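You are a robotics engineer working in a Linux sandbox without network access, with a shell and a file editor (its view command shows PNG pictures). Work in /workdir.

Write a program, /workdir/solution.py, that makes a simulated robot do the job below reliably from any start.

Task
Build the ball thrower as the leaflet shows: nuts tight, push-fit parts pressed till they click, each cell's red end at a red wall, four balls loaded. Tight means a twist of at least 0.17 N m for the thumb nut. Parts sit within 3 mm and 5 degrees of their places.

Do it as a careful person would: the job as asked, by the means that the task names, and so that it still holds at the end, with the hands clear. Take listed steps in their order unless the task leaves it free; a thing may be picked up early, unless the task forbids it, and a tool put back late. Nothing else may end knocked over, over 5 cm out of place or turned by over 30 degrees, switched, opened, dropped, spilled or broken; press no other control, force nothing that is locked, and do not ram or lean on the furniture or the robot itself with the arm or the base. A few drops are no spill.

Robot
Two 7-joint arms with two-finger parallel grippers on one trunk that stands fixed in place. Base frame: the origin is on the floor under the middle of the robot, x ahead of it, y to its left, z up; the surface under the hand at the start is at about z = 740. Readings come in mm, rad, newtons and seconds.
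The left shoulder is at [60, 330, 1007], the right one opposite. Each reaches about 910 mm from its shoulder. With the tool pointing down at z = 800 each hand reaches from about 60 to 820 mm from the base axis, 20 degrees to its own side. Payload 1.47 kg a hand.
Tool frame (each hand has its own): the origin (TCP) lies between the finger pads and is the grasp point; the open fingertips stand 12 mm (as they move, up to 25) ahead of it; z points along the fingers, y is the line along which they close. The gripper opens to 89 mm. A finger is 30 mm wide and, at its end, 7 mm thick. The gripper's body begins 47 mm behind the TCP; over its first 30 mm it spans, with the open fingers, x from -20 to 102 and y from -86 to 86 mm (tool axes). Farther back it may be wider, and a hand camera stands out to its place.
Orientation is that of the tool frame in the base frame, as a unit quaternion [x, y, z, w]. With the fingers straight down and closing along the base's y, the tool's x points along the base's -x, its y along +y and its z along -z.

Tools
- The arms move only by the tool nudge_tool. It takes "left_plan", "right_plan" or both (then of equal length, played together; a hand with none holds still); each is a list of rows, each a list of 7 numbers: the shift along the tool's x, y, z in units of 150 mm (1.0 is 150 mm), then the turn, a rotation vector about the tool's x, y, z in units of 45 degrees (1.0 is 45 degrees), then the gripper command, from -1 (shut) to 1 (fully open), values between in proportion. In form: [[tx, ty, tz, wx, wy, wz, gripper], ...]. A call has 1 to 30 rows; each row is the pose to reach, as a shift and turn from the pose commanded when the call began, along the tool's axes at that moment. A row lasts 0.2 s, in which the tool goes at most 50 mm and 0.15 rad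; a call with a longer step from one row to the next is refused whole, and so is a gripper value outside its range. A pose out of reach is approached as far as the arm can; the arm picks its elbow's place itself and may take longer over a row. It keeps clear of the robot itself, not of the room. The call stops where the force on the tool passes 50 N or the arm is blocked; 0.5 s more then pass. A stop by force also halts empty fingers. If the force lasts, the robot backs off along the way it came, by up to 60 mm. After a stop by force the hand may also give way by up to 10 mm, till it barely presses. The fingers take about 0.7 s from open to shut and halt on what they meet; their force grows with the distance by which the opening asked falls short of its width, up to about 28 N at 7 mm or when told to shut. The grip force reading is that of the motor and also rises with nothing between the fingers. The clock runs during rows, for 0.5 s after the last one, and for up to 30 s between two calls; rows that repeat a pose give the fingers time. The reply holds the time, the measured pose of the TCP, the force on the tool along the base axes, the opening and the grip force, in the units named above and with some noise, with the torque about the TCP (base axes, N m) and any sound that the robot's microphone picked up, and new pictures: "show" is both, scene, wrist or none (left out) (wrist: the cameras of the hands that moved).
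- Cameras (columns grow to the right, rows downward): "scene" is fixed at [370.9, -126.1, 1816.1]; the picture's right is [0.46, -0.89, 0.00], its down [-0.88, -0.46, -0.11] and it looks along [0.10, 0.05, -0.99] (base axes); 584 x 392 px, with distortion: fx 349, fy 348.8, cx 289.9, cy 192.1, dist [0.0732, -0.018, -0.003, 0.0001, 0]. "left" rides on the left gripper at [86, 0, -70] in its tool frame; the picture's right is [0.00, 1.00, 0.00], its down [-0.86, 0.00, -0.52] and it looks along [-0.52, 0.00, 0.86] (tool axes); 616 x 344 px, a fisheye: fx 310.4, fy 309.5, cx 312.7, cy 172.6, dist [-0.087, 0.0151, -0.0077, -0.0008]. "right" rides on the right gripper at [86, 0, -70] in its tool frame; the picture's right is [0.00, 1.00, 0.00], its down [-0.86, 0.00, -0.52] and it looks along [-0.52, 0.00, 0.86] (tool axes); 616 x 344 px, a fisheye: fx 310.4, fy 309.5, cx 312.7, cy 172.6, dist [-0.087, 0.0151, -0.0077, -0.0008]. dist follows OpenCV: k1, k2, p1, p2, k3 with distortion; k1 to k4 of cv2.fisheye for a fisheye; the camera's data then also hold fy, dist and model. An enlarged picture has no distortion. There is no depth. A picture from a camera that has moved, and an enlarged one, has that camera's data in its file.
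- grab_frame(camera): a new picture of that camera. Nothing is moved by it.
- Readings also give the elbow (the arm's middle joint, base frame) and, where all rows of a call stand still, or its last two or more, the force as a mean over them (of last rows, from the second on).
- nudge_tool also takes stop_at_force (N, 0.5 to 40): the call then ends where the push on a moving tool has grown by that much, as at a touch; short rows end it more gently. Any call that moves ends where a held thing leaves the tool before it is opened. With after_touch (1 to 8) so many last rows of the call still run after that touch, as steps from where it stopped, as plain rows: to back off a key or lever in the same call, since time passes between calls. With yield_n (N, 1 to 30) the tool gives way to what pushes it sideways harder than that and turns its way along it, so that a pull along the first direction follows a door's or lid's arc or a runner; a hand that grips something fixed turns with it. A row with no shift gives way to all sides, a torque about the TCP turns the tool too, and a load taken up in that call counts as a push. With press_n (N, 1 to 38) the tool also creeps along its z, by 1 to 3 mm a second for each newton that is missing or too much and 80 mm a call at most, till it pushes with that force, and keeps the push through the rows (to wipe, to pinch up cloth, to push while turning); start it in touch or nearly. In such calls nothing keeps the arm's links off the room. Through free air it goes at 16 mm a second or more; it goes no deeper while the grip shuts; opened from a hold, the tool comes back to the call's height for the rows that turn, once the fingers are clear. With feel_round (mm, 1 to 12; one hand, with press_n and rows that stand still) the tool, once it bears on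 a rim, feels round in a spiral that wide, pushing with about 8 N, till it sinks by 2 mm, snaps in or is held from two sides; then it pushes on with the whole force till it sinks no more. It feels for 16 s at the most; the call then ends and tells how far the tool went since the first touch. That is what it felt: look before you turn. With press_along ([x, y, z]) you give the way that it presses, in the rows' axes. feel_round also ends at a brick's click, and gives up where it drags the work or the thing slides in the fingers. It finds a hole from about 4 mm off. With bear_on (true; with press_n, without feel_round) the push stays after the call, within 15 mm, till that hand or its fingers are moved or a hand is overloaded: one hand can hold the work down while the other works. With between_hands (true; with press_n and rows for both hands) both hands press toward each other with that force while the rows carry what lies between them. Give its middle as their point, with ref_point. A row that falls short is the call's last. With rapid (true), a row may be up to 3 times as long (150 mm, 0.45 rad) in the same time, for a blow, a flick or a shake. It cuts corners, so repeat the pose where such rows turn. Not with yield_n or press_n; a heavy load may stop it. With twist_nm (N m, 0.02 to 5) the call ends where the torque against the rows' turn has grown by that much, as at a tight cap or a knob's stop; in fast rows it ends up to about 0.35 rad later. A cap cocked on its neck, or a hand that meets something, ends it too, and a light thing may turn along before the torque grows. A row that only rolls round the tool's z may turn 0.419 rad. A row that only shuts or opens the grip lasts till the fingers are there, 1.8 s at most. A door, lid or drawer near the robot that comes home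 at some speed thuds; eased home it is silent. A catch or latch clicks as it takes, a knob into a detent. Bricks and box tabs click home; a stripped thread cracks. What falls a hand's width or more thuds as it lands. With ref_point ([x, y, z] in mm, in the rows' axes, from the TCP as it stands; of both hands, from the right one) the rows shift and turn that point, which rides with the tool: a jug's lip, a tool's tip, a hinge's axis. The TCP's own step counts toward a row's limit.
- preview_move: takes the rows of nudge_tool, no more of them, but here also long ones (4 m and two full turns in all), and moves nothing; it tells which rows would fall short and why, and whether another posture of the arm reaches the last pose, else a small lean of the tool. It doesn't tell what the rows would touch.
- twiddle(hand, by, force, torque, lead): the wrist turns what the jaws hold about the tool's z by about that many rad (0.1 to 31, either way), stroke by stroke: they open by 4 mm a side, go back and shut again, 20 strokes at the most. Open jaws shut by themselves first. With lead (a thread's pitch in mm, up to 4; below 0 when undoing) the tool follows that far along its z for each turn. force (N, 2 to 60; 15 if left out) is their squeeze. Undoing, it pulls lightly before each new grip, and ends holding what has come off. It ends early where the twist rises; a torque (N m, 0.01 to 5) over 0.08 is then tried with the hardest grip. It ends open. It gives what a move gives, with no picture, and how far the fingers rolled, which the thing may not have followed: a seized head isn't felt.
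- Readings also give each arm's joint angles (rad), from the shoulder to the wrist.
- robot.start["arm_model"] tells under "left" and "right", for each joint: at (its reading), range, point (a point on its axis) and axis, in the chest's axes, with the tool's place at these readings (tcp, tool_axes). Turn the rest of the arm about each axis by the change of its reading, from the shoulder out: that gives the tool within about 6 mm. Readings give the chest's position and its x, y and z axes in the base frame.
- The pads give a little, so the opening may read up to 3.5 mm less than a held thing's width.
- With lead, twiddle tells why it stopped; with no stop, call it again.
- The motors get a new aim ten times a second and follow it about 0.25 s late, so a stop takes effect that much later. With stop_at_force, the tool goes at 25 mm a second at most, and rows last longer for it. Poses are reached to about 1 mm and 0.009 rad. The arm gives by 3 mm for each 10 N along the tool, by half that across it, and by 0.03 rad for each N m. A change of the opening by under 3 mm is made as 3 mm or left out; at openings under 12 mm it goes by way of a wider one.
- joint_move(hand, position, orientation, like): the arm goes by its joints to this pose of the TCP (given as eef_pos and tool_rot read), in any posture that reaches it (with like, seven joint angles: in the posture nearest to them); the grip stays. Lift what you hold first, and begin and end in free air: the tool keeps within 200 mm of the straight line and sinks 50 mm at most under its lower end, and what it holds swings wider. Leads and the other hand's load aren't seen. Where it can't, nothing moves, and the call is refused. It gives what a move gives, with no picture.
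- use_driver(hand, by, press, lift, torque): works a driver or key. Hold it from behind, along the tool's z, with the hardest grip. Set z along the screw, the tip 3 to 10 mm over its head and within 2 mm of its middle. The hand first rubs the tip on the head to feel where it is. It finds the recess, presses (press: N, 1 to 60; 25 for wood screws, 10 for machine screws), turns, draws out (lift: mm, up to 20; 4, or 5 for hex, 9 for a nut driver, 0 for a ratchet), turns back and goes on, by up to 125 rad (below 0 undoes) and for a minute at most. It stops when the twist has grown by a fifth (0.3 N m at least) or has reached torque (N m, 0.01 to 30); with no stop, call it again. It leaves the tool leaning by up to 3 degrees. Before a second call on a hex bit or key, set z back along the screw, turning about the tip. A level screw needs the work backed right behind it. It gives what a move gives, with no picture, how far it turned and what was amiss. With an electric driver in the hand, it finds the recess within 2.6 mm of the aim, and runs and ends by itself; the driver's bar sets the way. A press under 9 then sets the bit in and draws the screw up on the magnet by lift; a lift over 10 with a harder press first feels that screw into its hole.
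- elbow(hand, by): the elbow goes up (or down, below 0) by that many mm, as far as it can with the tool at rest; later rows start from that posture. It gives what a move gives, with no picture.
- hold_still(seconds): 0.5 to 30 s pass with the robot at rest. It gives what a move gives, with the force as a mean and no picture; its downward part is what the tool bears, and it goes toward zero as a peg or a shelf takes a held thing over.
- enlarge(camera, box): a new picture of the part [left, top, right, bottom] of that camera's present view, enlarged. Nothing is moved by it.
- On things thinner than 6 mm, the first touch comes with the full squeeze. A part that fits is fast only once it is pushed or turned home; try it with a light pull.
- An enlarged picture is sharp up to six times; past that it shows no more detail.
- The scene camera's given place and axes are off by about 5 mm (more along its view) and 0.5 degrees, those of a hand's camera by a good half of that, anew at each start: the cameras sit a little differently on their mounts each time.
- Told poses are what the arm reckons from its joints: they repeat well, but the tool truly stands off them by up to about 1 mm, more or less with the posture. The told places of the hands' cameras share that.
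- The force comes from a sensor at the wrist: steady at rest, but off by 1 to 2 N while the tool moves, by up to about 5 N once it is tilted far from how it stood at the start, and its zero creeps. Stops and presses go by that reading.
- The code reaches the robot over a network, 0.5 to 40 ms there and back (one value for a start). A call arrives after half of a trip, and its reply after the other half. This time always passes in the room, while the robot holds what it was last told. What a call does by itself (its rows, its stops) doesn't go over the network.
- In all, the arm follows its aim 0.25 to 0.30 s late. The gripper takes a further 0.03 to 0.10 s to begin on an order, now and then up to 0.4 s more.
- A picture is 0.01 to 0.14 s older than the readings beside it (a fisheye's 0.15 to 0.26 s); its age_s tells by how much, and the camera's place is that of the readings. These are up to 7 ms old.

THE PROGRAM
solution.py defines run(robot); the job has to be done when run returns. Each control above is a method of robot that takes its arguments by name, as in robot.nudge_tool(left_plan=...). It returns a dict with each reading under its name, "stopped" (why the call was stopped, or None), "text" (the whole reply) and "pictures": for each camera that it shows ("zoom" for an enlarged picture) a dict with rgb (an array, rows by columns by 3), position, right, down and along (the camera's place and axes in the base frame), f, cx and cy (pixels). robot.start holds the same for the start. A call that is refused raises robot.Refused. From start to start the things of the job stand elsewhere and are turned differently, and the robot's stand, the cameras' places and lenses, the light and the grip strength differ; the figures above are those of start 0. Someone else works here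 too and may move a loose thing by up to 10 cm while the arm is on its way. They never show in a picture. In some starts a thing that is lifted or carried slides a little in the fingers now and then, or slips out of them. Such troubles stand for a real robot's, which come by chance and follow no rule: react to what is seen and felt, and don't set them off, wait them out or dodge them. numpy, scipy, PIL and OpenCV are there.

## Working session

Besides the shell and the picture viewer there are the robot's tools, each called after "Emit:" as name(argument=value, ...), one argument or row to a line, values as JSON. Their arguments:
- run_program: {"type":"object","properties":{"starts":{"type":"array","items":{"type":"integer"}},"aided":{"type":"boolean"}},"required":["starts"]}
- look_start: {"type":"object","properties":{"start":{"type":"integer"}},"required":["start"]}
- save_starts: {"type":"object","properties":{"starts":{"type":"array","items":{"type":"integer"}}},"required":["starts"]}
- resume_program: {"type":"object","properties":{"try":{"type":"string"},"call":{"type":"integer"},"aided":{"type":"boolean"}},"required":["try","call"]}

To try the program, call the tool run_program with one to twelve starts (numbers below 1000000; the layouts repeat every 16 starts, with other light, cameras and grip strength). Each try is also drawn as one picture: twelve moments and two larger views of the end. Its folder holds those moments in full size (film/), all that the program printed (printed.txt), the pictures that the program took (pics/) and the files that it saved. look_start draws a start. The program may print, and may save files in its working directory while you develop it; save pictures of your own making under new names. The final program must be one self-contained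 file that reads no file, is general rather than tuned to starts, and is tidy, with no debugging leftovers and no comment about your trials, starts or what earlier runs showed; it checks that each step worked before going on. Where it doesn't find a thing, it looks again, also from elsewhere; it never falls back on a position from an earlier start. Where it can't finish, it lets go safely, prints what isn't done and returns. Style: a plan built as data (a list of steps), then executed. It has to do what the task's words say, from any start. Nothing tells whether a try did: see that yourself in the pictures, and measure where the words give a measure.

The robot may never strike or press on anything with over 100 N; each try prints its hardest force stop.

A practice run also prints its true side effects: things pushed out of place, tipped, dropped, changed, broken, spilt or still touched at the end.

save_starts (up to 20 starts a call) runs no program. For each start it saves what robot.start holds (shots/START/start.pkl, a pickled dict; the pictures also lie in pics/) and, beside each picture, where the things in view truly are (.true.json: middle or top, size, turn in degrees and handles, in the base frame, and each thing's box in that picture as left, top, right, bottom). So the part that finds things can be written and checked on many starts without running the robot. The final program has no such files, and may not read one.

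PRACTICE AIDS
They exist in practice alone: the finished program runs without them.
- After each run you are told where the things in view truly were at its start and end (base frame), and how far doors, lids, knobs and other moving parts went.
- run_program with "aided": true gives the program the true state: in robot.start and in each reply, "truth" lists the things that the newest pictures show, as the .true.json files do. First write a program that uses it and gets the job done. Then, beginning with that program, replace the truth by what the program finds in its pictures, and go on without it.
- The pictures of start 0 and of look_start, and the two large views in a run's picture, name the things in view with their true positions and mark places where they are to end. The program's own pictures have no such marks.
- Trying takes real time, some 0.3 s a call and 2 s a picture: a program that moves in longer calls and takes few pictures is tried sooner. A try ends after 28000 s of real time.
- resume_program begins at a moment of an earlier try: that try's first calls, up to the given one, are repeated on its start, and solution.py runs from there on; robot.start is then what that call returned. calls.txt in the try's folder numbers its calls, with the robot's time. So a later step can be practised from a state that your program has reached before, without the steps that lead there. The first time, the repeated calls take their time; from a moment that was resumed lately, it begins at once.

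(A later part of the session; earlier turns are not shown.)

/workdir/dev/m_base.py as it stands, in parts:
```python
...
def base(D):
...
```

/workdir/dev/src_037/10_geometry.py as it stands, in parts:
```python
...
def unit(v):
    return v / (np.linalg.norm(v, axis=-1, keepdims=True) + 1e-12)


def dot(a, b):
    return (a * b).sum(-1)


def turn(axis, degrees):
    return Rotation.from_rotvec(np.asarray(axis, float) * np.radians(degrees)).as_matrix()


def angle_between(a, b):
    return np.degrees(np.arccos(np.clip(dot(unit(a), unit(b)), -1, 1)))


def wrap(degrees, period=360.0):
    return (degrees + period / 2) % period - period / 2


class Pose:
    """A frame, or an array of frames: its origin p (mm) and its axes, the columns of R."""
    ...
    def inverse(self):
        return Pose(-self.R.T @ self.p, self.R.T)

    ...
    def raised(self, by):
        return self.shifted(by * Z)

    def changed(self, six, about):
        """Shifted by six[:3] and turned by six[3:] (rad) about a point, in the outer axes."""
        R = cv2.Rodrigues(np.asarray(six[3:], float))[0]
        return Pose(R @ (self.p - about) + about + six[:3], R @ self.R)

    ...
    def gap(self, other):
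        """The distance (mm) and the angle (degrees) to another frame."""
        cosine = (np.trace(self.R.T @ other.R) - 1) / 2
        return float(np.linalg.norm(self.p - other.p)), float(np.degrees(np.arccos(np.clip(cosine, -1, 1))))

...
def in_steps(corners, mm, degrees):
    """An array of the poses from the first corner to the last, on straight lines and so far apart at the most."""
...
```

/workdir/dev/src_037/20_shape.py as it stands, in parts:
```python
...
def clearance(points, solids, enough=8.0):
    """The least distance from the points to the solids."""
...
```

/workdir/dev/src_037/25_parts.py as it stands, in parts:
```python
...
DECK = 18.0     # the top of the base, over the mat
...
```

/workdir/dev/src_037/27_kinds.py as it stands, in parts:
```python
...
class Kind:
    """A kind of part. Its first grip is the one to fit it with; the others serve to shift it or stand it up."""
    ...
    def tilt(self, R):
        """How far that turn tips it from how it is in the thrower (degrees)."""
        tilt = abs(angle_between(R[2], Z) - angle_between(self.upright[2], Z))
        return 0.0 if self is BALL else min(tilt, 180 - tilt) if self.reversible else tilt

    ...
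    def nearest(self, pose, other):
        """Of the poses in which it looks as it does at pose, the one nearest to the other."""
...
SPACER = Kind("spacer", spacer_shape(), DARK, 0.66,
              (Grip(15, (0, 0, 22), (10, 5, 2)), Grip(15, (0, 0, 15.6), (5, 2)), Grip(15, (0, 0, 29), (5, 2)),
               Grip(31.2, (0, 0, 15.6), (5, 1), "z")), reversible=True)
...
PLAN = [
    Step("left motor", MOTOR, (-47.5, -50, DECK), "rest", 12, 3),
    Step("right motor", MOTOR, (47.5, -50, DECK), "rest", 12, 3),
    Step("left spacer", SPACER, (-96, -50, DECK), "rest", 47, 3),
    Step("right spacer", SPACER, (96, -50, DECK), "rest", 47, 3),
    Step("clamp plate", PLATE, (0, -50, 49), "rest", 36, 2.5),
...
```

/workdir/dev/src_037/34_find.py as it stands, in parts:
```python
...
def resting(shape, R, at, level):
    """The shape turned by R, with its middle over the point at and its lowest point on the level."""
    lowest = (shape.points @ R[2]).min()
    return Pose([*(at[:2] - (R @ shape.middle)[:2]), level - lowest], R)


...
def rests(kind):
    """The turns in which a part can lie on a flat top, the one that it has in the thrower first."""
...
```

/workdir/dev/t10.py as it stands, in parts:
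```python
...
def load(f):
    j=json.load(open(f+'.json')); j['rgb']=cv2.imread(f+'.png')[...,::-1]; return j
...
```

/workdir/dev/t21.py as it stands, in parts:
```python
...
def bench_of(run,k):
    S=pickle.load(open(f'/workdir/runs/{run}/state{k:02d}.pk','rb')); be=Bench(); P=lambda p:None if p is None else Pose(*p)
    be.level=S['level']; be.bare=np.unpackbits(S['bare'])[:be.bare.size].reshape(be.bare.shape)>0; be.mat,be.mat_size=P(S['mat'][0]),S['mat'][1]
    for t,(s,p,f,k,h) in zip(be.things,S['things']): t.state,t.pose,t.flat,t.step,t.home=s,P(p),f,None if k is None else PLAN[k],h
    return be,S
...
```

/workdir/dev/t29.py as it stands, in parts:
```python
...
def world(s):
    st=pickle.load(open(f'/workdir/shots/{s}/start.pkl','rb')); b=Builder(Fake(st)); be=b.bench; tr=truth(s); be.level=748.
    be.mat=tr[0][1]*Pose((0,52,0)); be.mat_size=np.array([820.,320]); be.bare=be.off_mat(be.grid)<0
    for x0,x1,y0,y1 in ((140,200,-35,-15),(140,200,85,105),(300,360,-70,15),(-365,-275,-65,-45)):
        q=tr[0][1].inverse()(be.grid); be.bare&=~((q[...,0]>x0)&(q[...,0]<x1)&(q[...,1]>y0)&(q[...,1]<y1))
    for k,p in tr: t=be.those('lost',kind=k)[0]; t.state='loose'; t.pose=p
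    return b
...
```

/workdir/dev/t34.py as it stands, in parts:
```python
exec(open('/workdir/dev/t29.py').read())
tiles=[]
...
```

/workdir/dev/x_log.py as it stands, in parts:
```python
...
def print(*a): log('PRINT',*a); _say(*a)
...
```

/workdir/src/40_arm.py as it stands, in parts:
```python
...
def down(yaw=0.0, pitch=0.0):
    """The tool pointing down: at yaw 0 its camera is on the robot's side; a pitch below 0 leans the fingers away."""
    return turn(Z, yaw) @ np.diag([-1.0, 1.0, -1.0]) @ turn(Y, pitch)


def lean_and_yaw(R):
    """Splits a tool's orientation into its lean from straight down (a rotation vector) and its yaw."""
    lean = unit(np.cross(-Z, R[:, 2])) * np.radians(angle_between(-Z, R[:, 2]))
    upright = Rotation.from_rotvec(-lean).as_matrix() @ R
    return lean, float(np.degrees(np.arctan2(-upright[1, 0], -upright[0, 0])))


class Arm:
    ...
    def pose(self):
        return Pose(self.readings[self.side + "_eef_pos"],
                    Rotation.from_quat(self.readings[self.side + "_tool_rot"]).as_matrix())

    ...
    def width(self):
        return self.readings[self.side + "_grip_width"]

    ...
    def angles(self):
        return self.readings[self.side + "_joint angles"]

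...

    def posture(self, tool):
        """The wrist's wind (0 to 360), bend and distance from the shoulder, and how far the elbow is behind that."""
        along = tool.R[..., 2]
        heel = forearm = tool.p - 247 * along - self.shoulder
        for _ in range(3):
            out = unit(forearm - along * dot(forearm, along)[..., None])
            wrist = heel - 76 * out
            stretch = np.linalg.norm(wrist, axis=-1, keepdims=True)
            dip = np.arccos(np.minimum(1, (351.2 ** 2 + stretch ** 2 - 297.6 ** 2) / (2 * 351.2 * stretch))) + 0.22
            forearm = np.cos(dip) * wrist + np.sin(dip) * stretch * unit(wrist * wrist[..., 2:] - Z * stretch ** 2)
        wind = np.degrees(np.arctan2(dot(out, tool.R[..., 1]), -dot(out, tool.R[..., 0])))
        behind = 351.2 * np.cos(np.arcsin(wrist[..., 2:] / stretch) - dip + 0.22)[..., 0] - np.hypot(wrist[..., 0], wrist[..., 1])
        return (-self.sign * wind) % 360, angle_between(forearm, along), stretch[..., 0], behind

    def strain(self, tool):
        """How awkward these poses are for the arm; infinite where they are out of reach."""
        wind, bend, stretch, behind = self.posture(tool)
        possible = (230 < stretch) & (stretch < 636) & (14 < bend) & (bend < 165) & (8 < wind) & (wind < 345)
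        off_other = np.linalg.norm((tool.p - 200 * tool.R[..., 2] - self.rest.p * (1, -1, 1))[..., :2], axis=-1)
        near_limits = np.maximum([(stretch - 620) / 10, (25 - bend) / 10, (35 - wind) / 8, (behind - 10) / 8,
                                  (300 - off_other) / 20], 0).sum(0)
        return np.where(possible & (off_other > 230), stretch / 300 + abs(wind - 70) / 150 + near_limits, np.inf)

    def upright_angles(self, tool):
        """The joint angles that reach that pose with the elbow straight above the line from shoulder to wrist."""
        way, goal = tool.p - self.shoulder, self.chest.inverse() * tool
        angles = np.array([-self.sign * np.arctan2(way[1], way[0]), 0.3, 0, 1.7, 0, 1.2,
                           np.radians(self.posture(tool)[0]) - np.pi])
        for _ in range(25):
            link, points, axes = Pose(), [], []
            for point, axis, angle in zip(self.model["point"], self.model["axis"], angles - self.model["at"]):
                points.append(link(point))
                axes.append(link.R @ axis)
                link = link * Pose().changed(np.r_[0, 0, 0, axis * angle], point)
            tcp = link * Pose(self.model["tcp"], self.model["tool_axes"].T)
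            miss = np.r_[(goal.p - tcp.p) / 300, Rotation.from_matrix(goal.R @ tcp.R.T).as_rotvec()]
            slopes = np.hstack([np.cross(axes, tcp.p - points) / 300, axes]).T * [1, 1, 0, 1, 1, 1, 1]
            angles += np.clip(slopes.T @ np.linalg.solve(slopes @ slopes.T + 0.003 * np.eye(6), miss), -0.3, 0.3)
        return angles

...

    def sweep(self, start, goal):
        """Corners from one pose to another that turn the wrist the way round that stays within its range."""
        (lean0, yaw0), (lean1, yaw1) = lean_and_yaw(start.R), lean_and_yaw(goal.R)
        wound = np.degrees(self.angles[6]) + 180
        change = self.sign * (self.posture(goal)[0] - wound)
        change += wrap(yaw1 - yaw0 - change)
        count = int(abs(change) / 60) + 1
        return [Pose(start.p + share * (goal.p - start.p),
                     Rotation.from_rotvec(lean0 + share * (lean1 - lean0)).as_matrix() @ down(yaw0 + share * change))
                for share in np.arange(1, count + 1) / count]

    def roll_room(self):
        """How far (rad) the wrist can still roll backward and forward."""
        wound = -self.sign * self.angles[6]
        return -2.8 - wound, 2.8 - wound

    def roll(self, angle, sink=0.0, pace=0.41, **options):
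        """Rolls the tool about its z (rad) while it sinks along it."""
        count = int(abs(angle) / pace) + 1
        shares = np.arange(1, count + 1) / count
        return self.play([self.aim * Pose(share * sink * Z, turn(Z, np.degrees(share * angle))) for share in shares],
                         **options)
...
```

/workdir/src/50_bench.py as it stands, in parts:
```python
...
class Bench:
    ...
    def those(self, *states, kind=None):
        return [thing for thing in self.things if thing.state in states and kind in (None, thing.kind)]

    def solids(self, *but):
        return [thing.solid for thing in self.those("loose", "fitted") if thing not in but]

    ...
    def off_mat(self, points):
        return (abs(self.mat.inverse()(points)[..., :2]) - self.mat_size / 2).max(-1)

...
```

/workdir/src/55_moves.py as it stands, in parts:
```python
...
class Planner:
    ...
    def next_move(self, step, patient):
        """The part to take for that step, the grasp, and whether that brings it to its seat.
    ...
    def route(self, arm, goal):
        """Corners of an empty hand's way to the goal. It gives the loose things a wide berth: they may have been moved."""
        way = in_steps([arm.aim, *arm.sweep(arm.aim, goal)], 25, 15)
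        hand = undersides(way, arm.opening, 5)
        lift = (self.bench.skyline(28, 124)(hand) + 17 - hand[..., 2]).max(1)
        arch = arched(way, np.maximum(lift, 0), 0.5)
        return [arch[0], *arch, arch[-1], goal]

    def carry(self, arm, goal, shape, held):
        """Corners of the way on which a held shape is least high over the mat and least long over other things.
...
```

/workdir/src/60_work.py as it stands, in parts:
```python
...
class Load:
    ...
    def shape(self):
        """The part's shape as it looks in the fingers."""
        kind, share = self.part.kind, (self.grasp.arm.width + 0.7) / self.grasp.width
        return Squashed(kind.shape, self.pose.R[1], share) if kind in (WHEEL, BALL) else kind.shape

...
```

```bash
cd /workdir; cat > dev/t41.py <<'E'
exec(open('/workdir/dev/t29.py').read())
np.set_printoptions(precision=2,suppress=True,linewidth=200)
def kin(arm,angles):
    link,points,axes=Pose(),[],[]
    for point,axis,angle in zip(arm.model['point'],arm.model['axis'],angles-arm.model['at']):
        points.append(link(point)); axes.append(link.R@axis); link=link*Pose().changed(np.r_[0,0,0,axis*angle],point)
    return link*Pose(arm.model['tcp'],arm.model['tool_axes'].T),np.array(points),np.array(axes)
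def follow(arm,angles,way,fixed=0.3):
    out=[]; angles=np.array(angles,float); W=np.array([1,1,fixed,1,1,1,1])
    for tool in way:
        goal=arm.chest.inverse()*tool
        for _ in range(6):
            tcp,points,axes=kin(arm,angles)
            miss=np.r_[(goal.p-tcp.p)/300,Rotation.from_matrix(goal.R@tcp.R.T).as_rotvec()]
            J=np.hstack([np.cross(axes,tcp.p-points)/300,axes]).T*W
            angles=angles+W*np.clip(J.T@np.linalg.solve(J@J.T+0.001*np.eye(6),miss),-.3,.3)
        out.append(np.r_[angles,arm.chest(points[3])])
    return np.array(out)
if sys.argv[0].endswith('t41.py'):
  for n in (152,176):
    b=world(15); be,S=bench_of('041_start239',3); b.bench=b.planner.bench=be
    tool=Pose(*pickle.load(open(f'/workdir/runs/041_start239/v{n}.pk','rb'))[3]); arm=b.arms[0]
    print('pick',tool.p,tool.R[:,2],'angles',arm.upright_angles(tool),arm.posture(tool))
    part=be.those('loose',kind=SPACER)[0]; z=unit(np.cross(tool.R[:,1],Z)); 
    at=be.base.pose((-252.13,29.02,7) if n==152 else (-227.05,29.28,7.1)); z=z*np.sign(z@(tool.p-at))
    part.pose=Pose(at,np.c_[Z,np.cross(z,Z),z])
    part,g,direct=b.planner.next_move(PLAN[3],True); arm=g.arm; a,c=g.source*g.hold,g.target*g.hold
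    print(arm.side,g.cost,direct,a.gap(tool),c.p,c.R[:,2],arm.upright_angles(c),arm.posture(c))
    arm.aim=a; arm.readings[arm.side+'_joint angles']=arm.upright_angles(a); arm.readings[arm.side+'_grip_width']=g.width; part.state='held'
    way=in_steps([a,*b.planner.carry(arm,c.raised(20),SPACER.shape,g.hold.inverse())],18,8)
    F=follow(arm,arm.angles,list(way))
    for f,w in list(zip(F,way))[::2]: print(f,np.array(arm.posture(w)).round(),arm.strain(w).round(1))
E
OMP_NUM_THREADS=1 python3 dev/t41.py
```

```text
pick [567.1 273.7 806.8] [ 0.4  -0.3  -0.87] angles [0.13 0.26 0.   2.33 1.24 0.26 1.47] (np.float64(281.81804416641614), np.float64(15.042111083863725), array(355.39), np.float64(-124.05229404868612))
left 19.959761389851476 False (30.010712190360223, 179.9746065750609) [559.25 253.17 782.5 ] [ 0.56  0.32 -0.77] [ 0.23  0.33  0.    2.31 -1.66  0.46 -0.84] (np.float64(121.8113511986245), np.float64(26.569962943614875), array(366.41), np.float64(-142.7442077488815))
[  -0.01    0.35    0.      2.36    2.11    0.57   -2.65  208.91  332.33 1264.75] [  34.   33.  359. -148.] 1.5
[  -0.01    0.29    0.      2.37    2.06    0.55   -2.58  192.8   331.25 1273.44] [  39.   32.  353. -131.] 1.4
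[  -0.      0.26    0.      2.37    2.02    0.53   -2.53  185.97  330.44 1276.74] [  43.   31.  354. -124.] 1.4
[   0.01    0.21    0.      2.35    1.93    0.5    -2.41  173.18  329.16 1282.36] [  50.   29.  357. -111.] 1.3
[   0.02    0.29    0.      2.25    1.89    0.49   -2.36  193.28  327.8  1273.18] [  54.   28.  383. -131.] 1.4
[   0.02    0.36    0.      2.14    1.85    0.47   -2.3   212.48  326.26 1262.63] [  58.   27.  409. -151.] 1.4
[   0.03    0.44    0.01    2.04    1.79    0.46   -2.23  230.91  324.61 1250.63] [  63.   27.  434. -169.] 1.5
[   0.05    0.46    0.01    2.      1.79    0.42   -2.08  235.71  321.23 1247.08] [  73.   25.  441. -174.] 1.5
[   0.08    0.43    0.01    2.04    1.85    0.34   -1.84  228.04  316.37 1252.3 ] [  90.   21.  429. -166.] 2.0
[   0.11    0.4     0.02    2.06    1.85    0.27   -1.56  221.14  311.97 1256.62] [ 112.   17.  416. -159.] 2.5
[   0.14    0.38    0.02    2.09    1.89    0.19   -1.31  214.94  307.92 1260.2 ] [ 134.   14.  403. -152.] 2.8
[   0.16    0.36    0.03    2.1     2.      0.12   -1.12  209.98  303.93 1262.8 ] [ 158.   13.  387. -147.] inf
[   0.19    0.35    0.03    2.11    2.05    0.04   -0.88  205.97  300.38 1264.73] [ 195.   14.  364. -142.] 3.1
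[   0.21    0.34    0.03    2.09    2.22   -0.03   -0.77  203.67  297.4  1265.66] [ 233.   16.  343. -138.] 3.1
[   0.29    0.35   -0.08    2.05    2.67   -0.08   -0.95  203.67  291.79 1264.89] [ 275.   18.  328. -134.] 3.1
[   0.45    0.36   -0.28    2.04    3.03   -0.1    -1.01  202.51  277.59 1263.02] [ 319.   16.  327. -131.] 3.6
[   0.62    0.41   -0.47    2.08    3.28   -0.06   -0.95  202.69  257.35 1257.91] [  14.   13.  347. -135.] inf
[   0.8     0.41   -0.68    2.14    3.59   -0.06   -0.97  191.03  242.28 1259.45] [  43.   12.  347. -125.] inf
[   0.98    0.43   -0.88    2.21    3.91   -0.07   -0.98  178.61  225.56 1259.23] [  60.   14.  339. -116.] 2.3
[   1.15    0.46   -1.06    2.28    4.18   -0.06   -0.94  163.67  208.29 1258.07] [  80.   17.  333. -108.] 2.0
[   1.27    0.44   -1.14    2.39    4.46    0.01   -0.95  147.92  205.59 1262.73] [ 100.   21.  327. -102.] 1.7
[   1.36    0.35   -1.17    2.47    4.72    0.14   -0.94  132.5   222.73 1275.07] [114.  25. 319. -91.] 1.4
[   1.35    0.44   -1.16    2.45    4.87    0.1    -0.9   138.59  199.74 1262.86] [ 121.   27.  333. -106.] 1.5
[   1.27    0.54   -1.11    2.37    5.12    0.04   -1.11  155.35  179.9  1245.68] [ 117.   26.  361. -127.] 1.5
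[   1.27    0.54   -1.11    2.37    5.12    0.04   -1.11  155.35  179.9  1245.68] [ 117.   26.  361. -127.] 1.5
pick [570.9 247.4 807. ] [ 0.32 -0.39 -0.86] angles [0.11 0.29 0.   2.27 1.13 0.4  1.35] (np.float64(265.29286935548214), np.float64(23.033406836632576), array(379.05), np.float64(-132.58952453303414))
left 19.981893795038964 False (27.271593688483755, 0.4472147054168565) [552.88 303.8  774.37] [ 0.75  0.43 -0.5 ] [ 0.28  0.38  0.    2.43 -2.15  0.84  2.83] (np.float64(338.72720415007467), np.float64(48.31525261402434), array(340.83), np.float64(-156.59770524316554))
[   0.11    0.36   -0.      2.25    1.21    0.38    1.25  212.44  313.06 1262.11] [ 261.   22.  384. -152.] 2.9
[   0.11    0.31   -0.      2.26    1.13    0.4     1.33  198.13  315.24 1270.28] [ 265.   23.  381. -137.] 2.8
[   0.08    0.3    -0.01    2.28    1.13    0.42    1.31  195.03  319.52 1272.1 ] [ 263.   24.  377. -134.] 2.7
[   0.02    0.27   -0.01    2.31    1.12    0.44    1.26  189.08  327.8  1275.25] [ 259.   25.  370. -128.] 2.5
[   0.01    0.25   -0.01    2.34    1.16    0.42    1.33  183.7   329.74 1277.79] [ 264.   24.  362. -122.] 2.6
[   0.05    0.24   -0.01    2.36    1.24    0.34    1.53  181.23  325.09 1278.86] [ 280.   19.  352. -119.] 3.2
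[   0.09    0.24   -0.01    2.37    1.3     0.25    1.75  180.16  320.03 1279.2 ] [ 300.   15.  341. -117.] 3.7
[   0.13    0.24   -0.01    2.38    1.3     0.17    2.02  180.22  314.81 1278.93] [ 327.   11.  330. -117.] inf
[   0.17    0.25   -0.01    2.36    1.52    0.1     2.08  182.56  310.   1277.56] [ 346.   11.  318. -119.] inf
[   0.2     0.27   -0.      2.33    1.77    0.02    2.11  186.99  304.94 1275.08] [   8.   12.  309. -122.] inf
[   0.23    0.3    -0.01    2.26    2.09   -0.05    2.06  193.92  300.07 1271.17] [  37.   15.  302. -125.] 2.2
[   0.32    0.33   -0.16    2.17    2.61   -0.07    1.76  199.09  292.71 1267.52] [  72.   18.  297. -129.] 1.7
[   0.45    0.34   -0.35    2.17    3.07   -0.03    1.54  196.66  284.63 1267.53] [ 143.   15.  326. -128.] 2.6
[   0.53    0.33   -0.48    2.21    3.45    0.01    1.39  192.26  280.39 1269.02] [ 191.   11.  351. -124.] inf
[   0.58    0.32   -0.55    2.26    3.79    0.07    1.29  187.08  279.83 1271.47] [ 210.   13.  350. -121.] inf
[   0.59    0.3    -0.53    2.31    3.84    0.17    1.5   181.69  280.87 1274.2 ] [ 237.   17.  352. -119.] 3.1
[   0.61    0.28   -0.53    2.35    3.91    0.27    1.69  177.89  279.77 1275.69] [ 256.   21.  347. -118.] 2.7
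[   0.64    0.28   -0.52    2.38    4.01    0.35    1.86  175.74  276.86 1276.07] [ 271.   26.  343. -118.] 2.5
[   0.67    0.28   -0.51    2.41    4.06    0.44    2.1   174.77  272.78 1275.65] [ 287.   31.  339. -120.] 2.6
[   0.7     0.29   -0.51    2.43    4.07    0.53    2.37  174.77  267.37 1274.43] [ 305.   36.  335. -122.] 2.7
[   0.73    0.31   -0.5     2.44    4.12    0.61    2.61  175.93  260.26 1272.16] [ 320.   41.  333. -127.] 2.8
[   0.76    0.33   -0.49    2.44    4.19    0.68    2.84  177.92  251.89 1268.92] [ 334.   46.  333. -133.] 2.9
[   0.76    0.36   -0.49    2.43    4.18    0.68    2.87  182.87  246.63 1264.99] [ 335.   47.  335. -139.] 2.9
```

```bash
cd /workdir; cp -r src dev/src_041; python3 - <<'E'
import re
p='/workdir/src/40_arm.py'; s=open(p).read()
old=s[s.index('    def posture(self, tool):'):s.index('    def strain(self, tool):')]
new='''    def posture(self, tool):
        """The wrist's wind (0 to 360), bend and distance from the shoulder, and how far the elbow is behind that.

        A bend upward does not count: to get there the forearm would have to roll right over.
        """
        along = tool.R[..., 2]
        heel = forearm = tool.p - 247 * along - self.shoulder
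        for _ in range(3):
            out = unit(forearm - along * dot(forearm, along)[..., None])
            wrist = heel - 76 * out
            stretch = np.linalg.norm(wrist, axis=-1, keepdims=True)
            dip = np.arccos(np.minimum(1, (351.2 ** 2 + stretch ** 2 - 297.6 ** 2) / (2 * 351.2 * stretch))) + 0.22
            forearm = np.cos(dip) * wrist + np.sin(dip) * stretch * unit(wrist * wrist[..., 2:] - Z * stretch ** 2)
        wind = np.degrees(np.arctan2(dot(out, tool.R[..., 1]), -dot(out, tool.R[..., 0])))
        upward = unit(Z * stretch ** 2 - forearm * forearm[..., 2:])
        bend = angle_between(forearm, along - upward * np.maximum(0, dot(along, upward))[..., None])
        behind = 351.2 * np.cos(np.arcsin(wrist[..., 2:] / stretch) - dip + 0.22)[..., 0] - np.hypot(wrist[..., 0], wrist[..., 1])
        return (-self.sign * wind) % 360, bend, stretch[..., 0], behind

'''
s=s.replace(old,new)
old=s[s.index('    def sweep(self, start, goal):'):s.index('    def roll_room(self):')]
new='''    def sweep(self, start, goal):
        """Corners from one pose to another that wind the wrist the way round that stays within its range.

        Where the tool would pass in line with the forearm, it goes by way of pointing down.
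        """
        def between(count, speed):
            shares = np.linspace(0, 1, count + 1)[:, None]
            leans = np.maximum(0, 1 - speed * shares) * lean0 + np.maximum(0, 1 - speed * (1 - shares)) * lean1
            return Pose(start.p + shares * (goal.p - start.p), Rotation.from_rotvec(leans).as_matrix() @ down())

        (lean0, _), (lean1, _) = lean_and_yaw(start.R), lean_and_yaw(goal.R)
        wound, bends = np.degrees(self.angles[6]) + 180, self.posture(between(16, 1))[1]
        first, last = wound + wrap(self.posture(start)[0] - wound), self.posture(goal)[0]
        if bends.min() < min(35, bends[0] - 2, bends[-1] - 2):
            corners = between(12, 2)
        else:
            corners = between(int(abs(last - first) / 60 + 3 * np.linalg.norm(lean1 - lean0)) + 1, 1)
        spins = self.sign * (self.posture(corners)[0] - np.linspace(first, last, len(corners.p)))
        return [corner * Pose(R=turn(Z, spin)) for corner, spin in zip(corners, spins)][1:]

'''
s=s.replace(old,new)
open(p,'w').write(s)
E
cat > dev/t42.py <<'E'
exec(open('/workdir/dev/t41.py').read())
def ride(b,arm,corners,tag,out,pace=30):
    way=in_steps([arm.aim,*corners],pace,8); F=follow(arm,arm.angles,list(way))
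    arm.aim=corners[-1]; arm.readings[arm.side+'_joint angles']=F[-1,:7]
    bad=[n for n,c in (('j5',abs(F[:,4]).max()>2.9),('j7',abs(F[:,6]).max()>3.05),('flip',F[:,5].min()<0.03),('elbow',(arm.sign*F[:,8]).max()>430)) if c]
    out.append(f"{tag}[{abs(F[:,4]).max():.1f} {F[:,5].min():.2f}]"+(' BAD '+','.join(bad) if bad else ''))
def home(arm):
    arm.aim=arm.gate; arm.readings[arm.side+'_joint angles']=arm.upright_angles(arm.gate)
def chain2(b,step,most=5):
    out=[]; be=b.bench; last=None
    for n in range(most):
        part,g,direct=b.planner.next_move(step,True); arm=g.arm
        if not arm: return out+['NONE']
        if arm is not last or abs(arm.angles[2])>0.45:
            if last: ride(b,last,b.planner.route(last,last.gate),'gate',out)
            home(arm)
        last=arm; a,c=g.source*g.hold,g.target*g.hold; arm.opening=g.opening
        out.append(f"| {arm.side[0].upper()}{g.cost:.0f} {angle_between(a.R[:,2],-Z):.0f},{g.lean:.0f}")
        ride(b,arm,[*b.planner.route(arm,a.raised(30)),a],'to',out)
        arm.readings[arm.side+'_grip_width']=g.width; part.state='held'
        ride(b,arm,[*b.planner.carry(arm,c.raised(step.entry+9 if direct else 20),part.kind.shape,g.hold.inverse()),c,c.raised(35)],'carry',out)
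        part.pose,part.state=g.target,'loose'
        if direct: part.state,part.step='fitted',step; part.pose=part.kind.nearest(be.base.pose*step.seat,part.pose); break
    ride(b,arm,b.planner.route(arm,arm.gate),'gate',out)
    return out
if sys.argv[1]=='plain':
  for s in map(int,sys.argv[2:]):
    b=world(s)
    for step in PLAN: print(s,step.name,*chain2(b,step),flush=True)
else:
  rng=np.random.default_rng(int(sys.argv[1]))
  for rep in range(99):
    for k in map(int,sys.argv[2:]):
        step=PLAN[k]; Rs=rests(step.kind); Rs=[R for R in Rs if step.kind.tilt(R)>30]; R=Rs[rng.integers(len(Rs))]
        s=int(rng.integers(16)); b=world(s); be=b.bench
        for st in PLAN[:k]:
            part=be.those('loose',kind=st.kind)[0]; part.state,part.step='fitted',st; part.pose=be.base.pose*st.seat
        ps=be.those('loose',kind=step.kind); part=ps[0]
        for o in ps[1:]: o.kind=Kind(o.kind.name+'x',o.kind.shape,0,0)
        a,c=part.middle,be.base.pose(step.place)
        for _ in range(300):
            at=a+(rng.random()*1.2-0.4)*(c-a)+rng.normal(0,30,3); q=be.base.pose.inverse()(at)
            lev=748+(DECK if (abs(q[:2])<(119,84)).all() else 0)
            pose=resting(step.kind.shape,turn(Z,rng.uniform(0,360))@R,at,lev)
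            if clearance(pose.raised(1)(step.kind.shape.points),be.solids(part))>0.3 and be.off_mat(at)<-10: break
        else: continue
        part.pose=pose; print(k,step.kind.name,'lay',s,'at',q[:2].round(),*chain2(b,step),flush=True)
E
export OMP_NUM_THREADS=1; python3 dev/t41.py | cut -c1-150 | tail -48
(timeout 200 python3 dev/t42.py 1 1 3 3 1 12 13 14 15 > /tmp/new.txt 2>&1 &) ; SRC=/workdir/dev/src_041 timeout 200 python3 dev/t42.py 1 1 3 3 1 12 13 14 15 > /tmp/old.txt 2>&1; sleep 2; wc -l /tmp/new.txt /tmp/old.txt; grep -c BAD /tmp/old.txt /tmp/new.txt;  grep -c NONE /tmp/old.txt /tmp/new.txt; echo OLD; grep BAD /tmp/old.txt; echo NEW; grep -E "BAD|NONE|Error" /tmp/new.txt
```

```text
pick [567.1 273.7 806.8] [ 0.4  -0.3  -0.87] angles [0.13 0.26 0.   2.33 1.24 0.26 1.47] (np.float64(281.81804416641614), np.float64(15.04211108386372
left 19.959761389851476 False (30.010712190360223, 179.9746065750609) [559.25 253.17 782.5 ] [ 0.56  0.32 -0.77] [ 0.23  0.33  0.    2.31 -1.66  0.46 
[  -0.01    0.35    0.      2.36    2.11    0.57   -2.65  208.91  332.33 1264.75] [  34.   29.  359. -148.] 1.5
[  -0.01    0.29    0.      2.37    2.06    0.55   -2.58  192.8   331.25 1273.44] [  39.   28.  353. -131.] 1.4
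[   0.03    0.27    0.      2.35    1.96    0.46   -2.56  189.79  326.59 1274.9 ] [  43.   25.  355. -128.] 1.4
[   0.08    0.26    0.01    2.34    1.75    0.35   -2.53  186.46  320.15 1276.33] [  50.   20.  354. -124.] 1.8
[   0.11    0.26    0.01    2.33    1.56    0.3    -2.52  184.56  316.67 1277.06] [  53.   18.  352. -122.] 2.0
[   0.13    0.25    0.      2.34    1.29    0.27   -2.46  182.43  314.28 1277.91] [  57.   15.  351. -120.] 2.2
[   0.14    0.24   -0.01    2.35    0.92    0.26   -2.35  180.33  313.51 1278.8 ] [  58.   15.  357. -120.] 2.3
[   0.15    0.25   -0.04    2.31    0.45    0.36   -2.07  181.69  314.25 1278.24] [  65.   21.  376. -122.] 1.7
[   0.16    0.28   -0.05    2.21    0.17    0.53   -1.95  189.8   312.02 1274.3 ] [  70.   30.  402. -131.] 1.3
[   0.19    0.34   -0.06    2.09    0.03    0.72   -1.84  203.67  306.34 1266.63] [  76.   41.  433. -146.] 1.5
[   0.24    0.27   -0.08    2.26   -0.3     0.45   -1.61  184.45  303.67 1276.15] [  88.   26.  390. -127.] 1.4
[   0.26    0.25   -0.09    2.31   -0.59    0.36   -1.46  180.72  303.3  1277.81] [  95.   22.  376. -123.] 1.8
[   0.28    0.25   -0.11    2.33   -0.95    0.33   -1.24  180.54  301.98 1277.76] [ 102.   20.  366. -122.] 2.0
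[   0.31    0.26   -0.13    2.33   -1.3     0.35   -1.05  182.04  298.   1276.64] [ 109.   22.  362. -124.] 1.8
[   0.36    0.28   -0.13    2.33   -1.57    0.43   -0.92  183.93  291.05 1274.85] [ 117.   26.  361. -127.] 1.5
[   0.36    0.28   -0.13    2.33   -1.57    0.43   -0.92  183.93  291.05 1274.85] [ 117.   26.  361. -127.] 1.5
pick [570.9 247.4 807. ] [ 0.32 -0.39 -0.86] angles [0.11 0.29 0.   2.27 1.13 0.4  1.35] (np.float64(265.29286935548214), np.float64(23.03340683663257
left 19.981893795038964 False (27.271593688483755, 0.4472147054168565) [552.88 303.8  774.37] [ 0.75  0.43 -0.5 ] [ 0.28  0.38  0.    2.43 -2.15  0.84
[   0.11    0.36   -0.      2.25    1.21    0.38    1.25  212.44  313.06 1262.11] [ 261.   22.  384. -152.] 2.9
[   0.11    0.31   -0.      2.26    1.13    0.4     1.33  198.13  315.24 1270.28] [ 265.   23.  381. -137.] 2.8
[   0.12    0.3    -0.01    2.26    0.89    0.4     1.48  195.59  314.57 1271.57] [ 271.   23.  384. -135.] 2.9
[   0.13    0.3    -0.04    2.23    0.45    0.47    1.74  194.66  314.32 1272.03] [ 282.   27.  397. -135.] 2.7
[   0.15    0.32   -0.06    2.15    0.14    0.62    1.94  200.64  311.75 1268.73] [ 293.   36.  419. -142.] 2.9
[   0.18    0.31   -0.07    2.17   -0.06    0.6     2.08  196.74  308.63 1270.56] [ 300.   35.  414. -138.] 2.9
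[   0.2     0.26   -0.08    2.28   -0.29    0.43    2.16  185.3   309.15 1276.24] [ 305.   25.  386. -127.] 2.9
[   0.2     0.25   -0.1     2.34   -0.59    0.33    2.28  180.29  310.94 1278.65] [ 308.   19.  368. -121.] 3.4
[   0.21    0.24   -0.12    2.36   -0.99    0.29    2.46  179.28  311.66 1279.15] [ 312.   18.  357. -119.] 3.5
[   0.22    0.24   -0.13    2.35   -1.33    0.3     2.59  179.61  310.43 1278.91] [ 315.   19.  351. -118.] 3.4
[   0.24    0.25   -0.14    2.36   -1.58    0.35    2.64  179.97  307.59 1278.53] [ 318.   22.  350. -119.] 3.2
[   0.28    0.25   -0.14    2.37   -1.8     0.43    2.68  180.64  302.71 1277.79] [ 323.   26.  350. -121.] 2.9
[   0.33    0.27   -0.14    2.4    -1.98    0.55    2.71  182.8   295.6  1275.99] [ 328.   31.  345. -125.] 2.9
[   0.41    0.32   -0.13    2.45   -2.11    0.78    2.8   191.97  280.59 1269.21] [ 335.   42.  335. -139.] 2.9
[   0.41    0.32   -0.13    2.45   -2.11    0.78    2.8   191.97  280.59 1269.21] [ 335.   42.  335. -139.] 2.9
  21 /tmp/new.txt
  24 /tmp/old.txt
  45 total
/tmp/old.txt:8
/tmp/new.txt:0
/tmp/old.txt:1
/tmp/new.txt:0
OLD
1 motor lay 8 at [-77. -10.] | L29 27,0 to[0.7 0.78] carry[0.7 0.78] | L18 50,40 to[2.6 0.08] carry[4.9 0.19] BAD j5 | L4 0,0 to[6.2 0.49] BAD j5 carry[6.2 0.78] BAD j5 gate[6.3 0.89] BAD j5
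3 spacer lay 13 at [-212.  -63.] | L18 40,50 to[1.2 0.70] carry[4.1 -0.09] BAD j5,j7,flip,elbow gate[6.0 0.22] BAD j5 | L4 0,0 to[0.0 0.72] carry[0.0 0.72] gate[0.0 1.00]
1 motor lay 8 at [-315.  -18.] | L27 10,10 to[0.3 0.63] carry[0.3 0.51] | L16 50,40 to[2.2 0.32] carry[3.2 -0.43] BAD j5,flip gate[3.3 -1.32] BAD j5,j7,flip | L4 0,0 to[0.0 0.78] carry[0.0 0.78] gate[0.0 0.88]
3 spacer lay 12 at [-58. -81.] | L19 50,40 to[2.3 0.29] carry[3.3 -0.40] BAD j5,flip gate[3.3 -1.32] BAD j5,j7,flip | R4 0,0 to[0.0 0.99] carry[0.0 0.60] gate[0.0 0.80]
12 knob lay 0 at [241.  94.] | R40 60,30 to[2.3 0.28] carry[2.3 0.31] | R18 30,60 to[1.5 0.38] carry[1.5 0.09] BAD elbow gate[1.3 0.14] BAD elbow | R4 0,0 to[0.0 0.92] carry[0.0 0.76] gate[0.0 0.85]
13 servo lay 3 at [166. -40.] | R20 50,40 to[2.5 -0.05] BAD flip carry[2.5 0.14] gate[0.5 1.21] | R4 0,0 to[0.0 0.64] carry[0.0 0.64] gate[0.0 1.04]
3 spacer lay 13 at [-21. -70.] | R21 30,60 to[0.8 0.76] carry[2.3 0.04] gate[2.2 -0.01] BAD flip | L4 0,0 to[0.0 0.72] carry[0.0 0.72] gate[0.0 1.00]
14 feeder lay 9 at [-201.   81.] | L35 40,53 to[1.5 0.36] carry[4.1 -0.31] BAD j5,j7,flip gate[3.9 -1.41] BAD j5,j7,flip | L17 27,60 to[0.3 1.20] carry[2.7 0.02] BAD flip | L4 0,0 to[2.6 0.17] carry[0.1 0.82] gate[0.1 1.09]
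NEW
```

```bash
cd /workdir; export OMP_NUM_THREADS=1
(timeout 330 python3 dev/t42.py 2 1 3 3 0 2 12 13 14 15 11 7 5 > /tmp/new.txt 2>&1 &) ; timeout 330 python3 dev/t42.py plain 0 5 13 15 8 2 9 6 > /tmp/plain.txt 2>&1; sleep 3; wc -l /tmp/new.txt /tmp/plain.txt; grep -E "BAD|NONE|Error" /tmp/new.txt /tmp/plain.txt; python3 - <<'E'
import re
for f in ('/tmp/new.txt','/tmp/plain.txt'):
    v=[(float(a),float(b)) for a,b in re.findall(r'\[(\d\.\d) (-?\d\.\d\d)\]',open(f).read())]
    print(f,len(v),sorted(a for a,b in v)[-8:],sorted(b for a,b in v)[:12])
E
```

```text
   13 /tmp/new.txt
  160 /tmp/plain.txt
  173 total
/tmp/new.txt:15 tube lay 13 at [-60. 133.] NONE
/tmp/new.txt 72 [2.0, 2.0, 2.2, 2.3, 2.3, 2.4, 2.5, 2.5] [0.17, 0.2, 0.22, 0.22, 0.24, 0.26, 0.27, 0.32, 0.34, 0.42, 0.44, 0.47]
/tmp/plain.txt 495 [0.6, 0.6, 0.6, 0.6, 0.7, 0.8, 0.9, 1.1] [0.36, 0.39, 0.42, 0.48, 0.48, 0.49, 0.49, 0.5, 0.5, 0.5, 0.5, 0.5]
```

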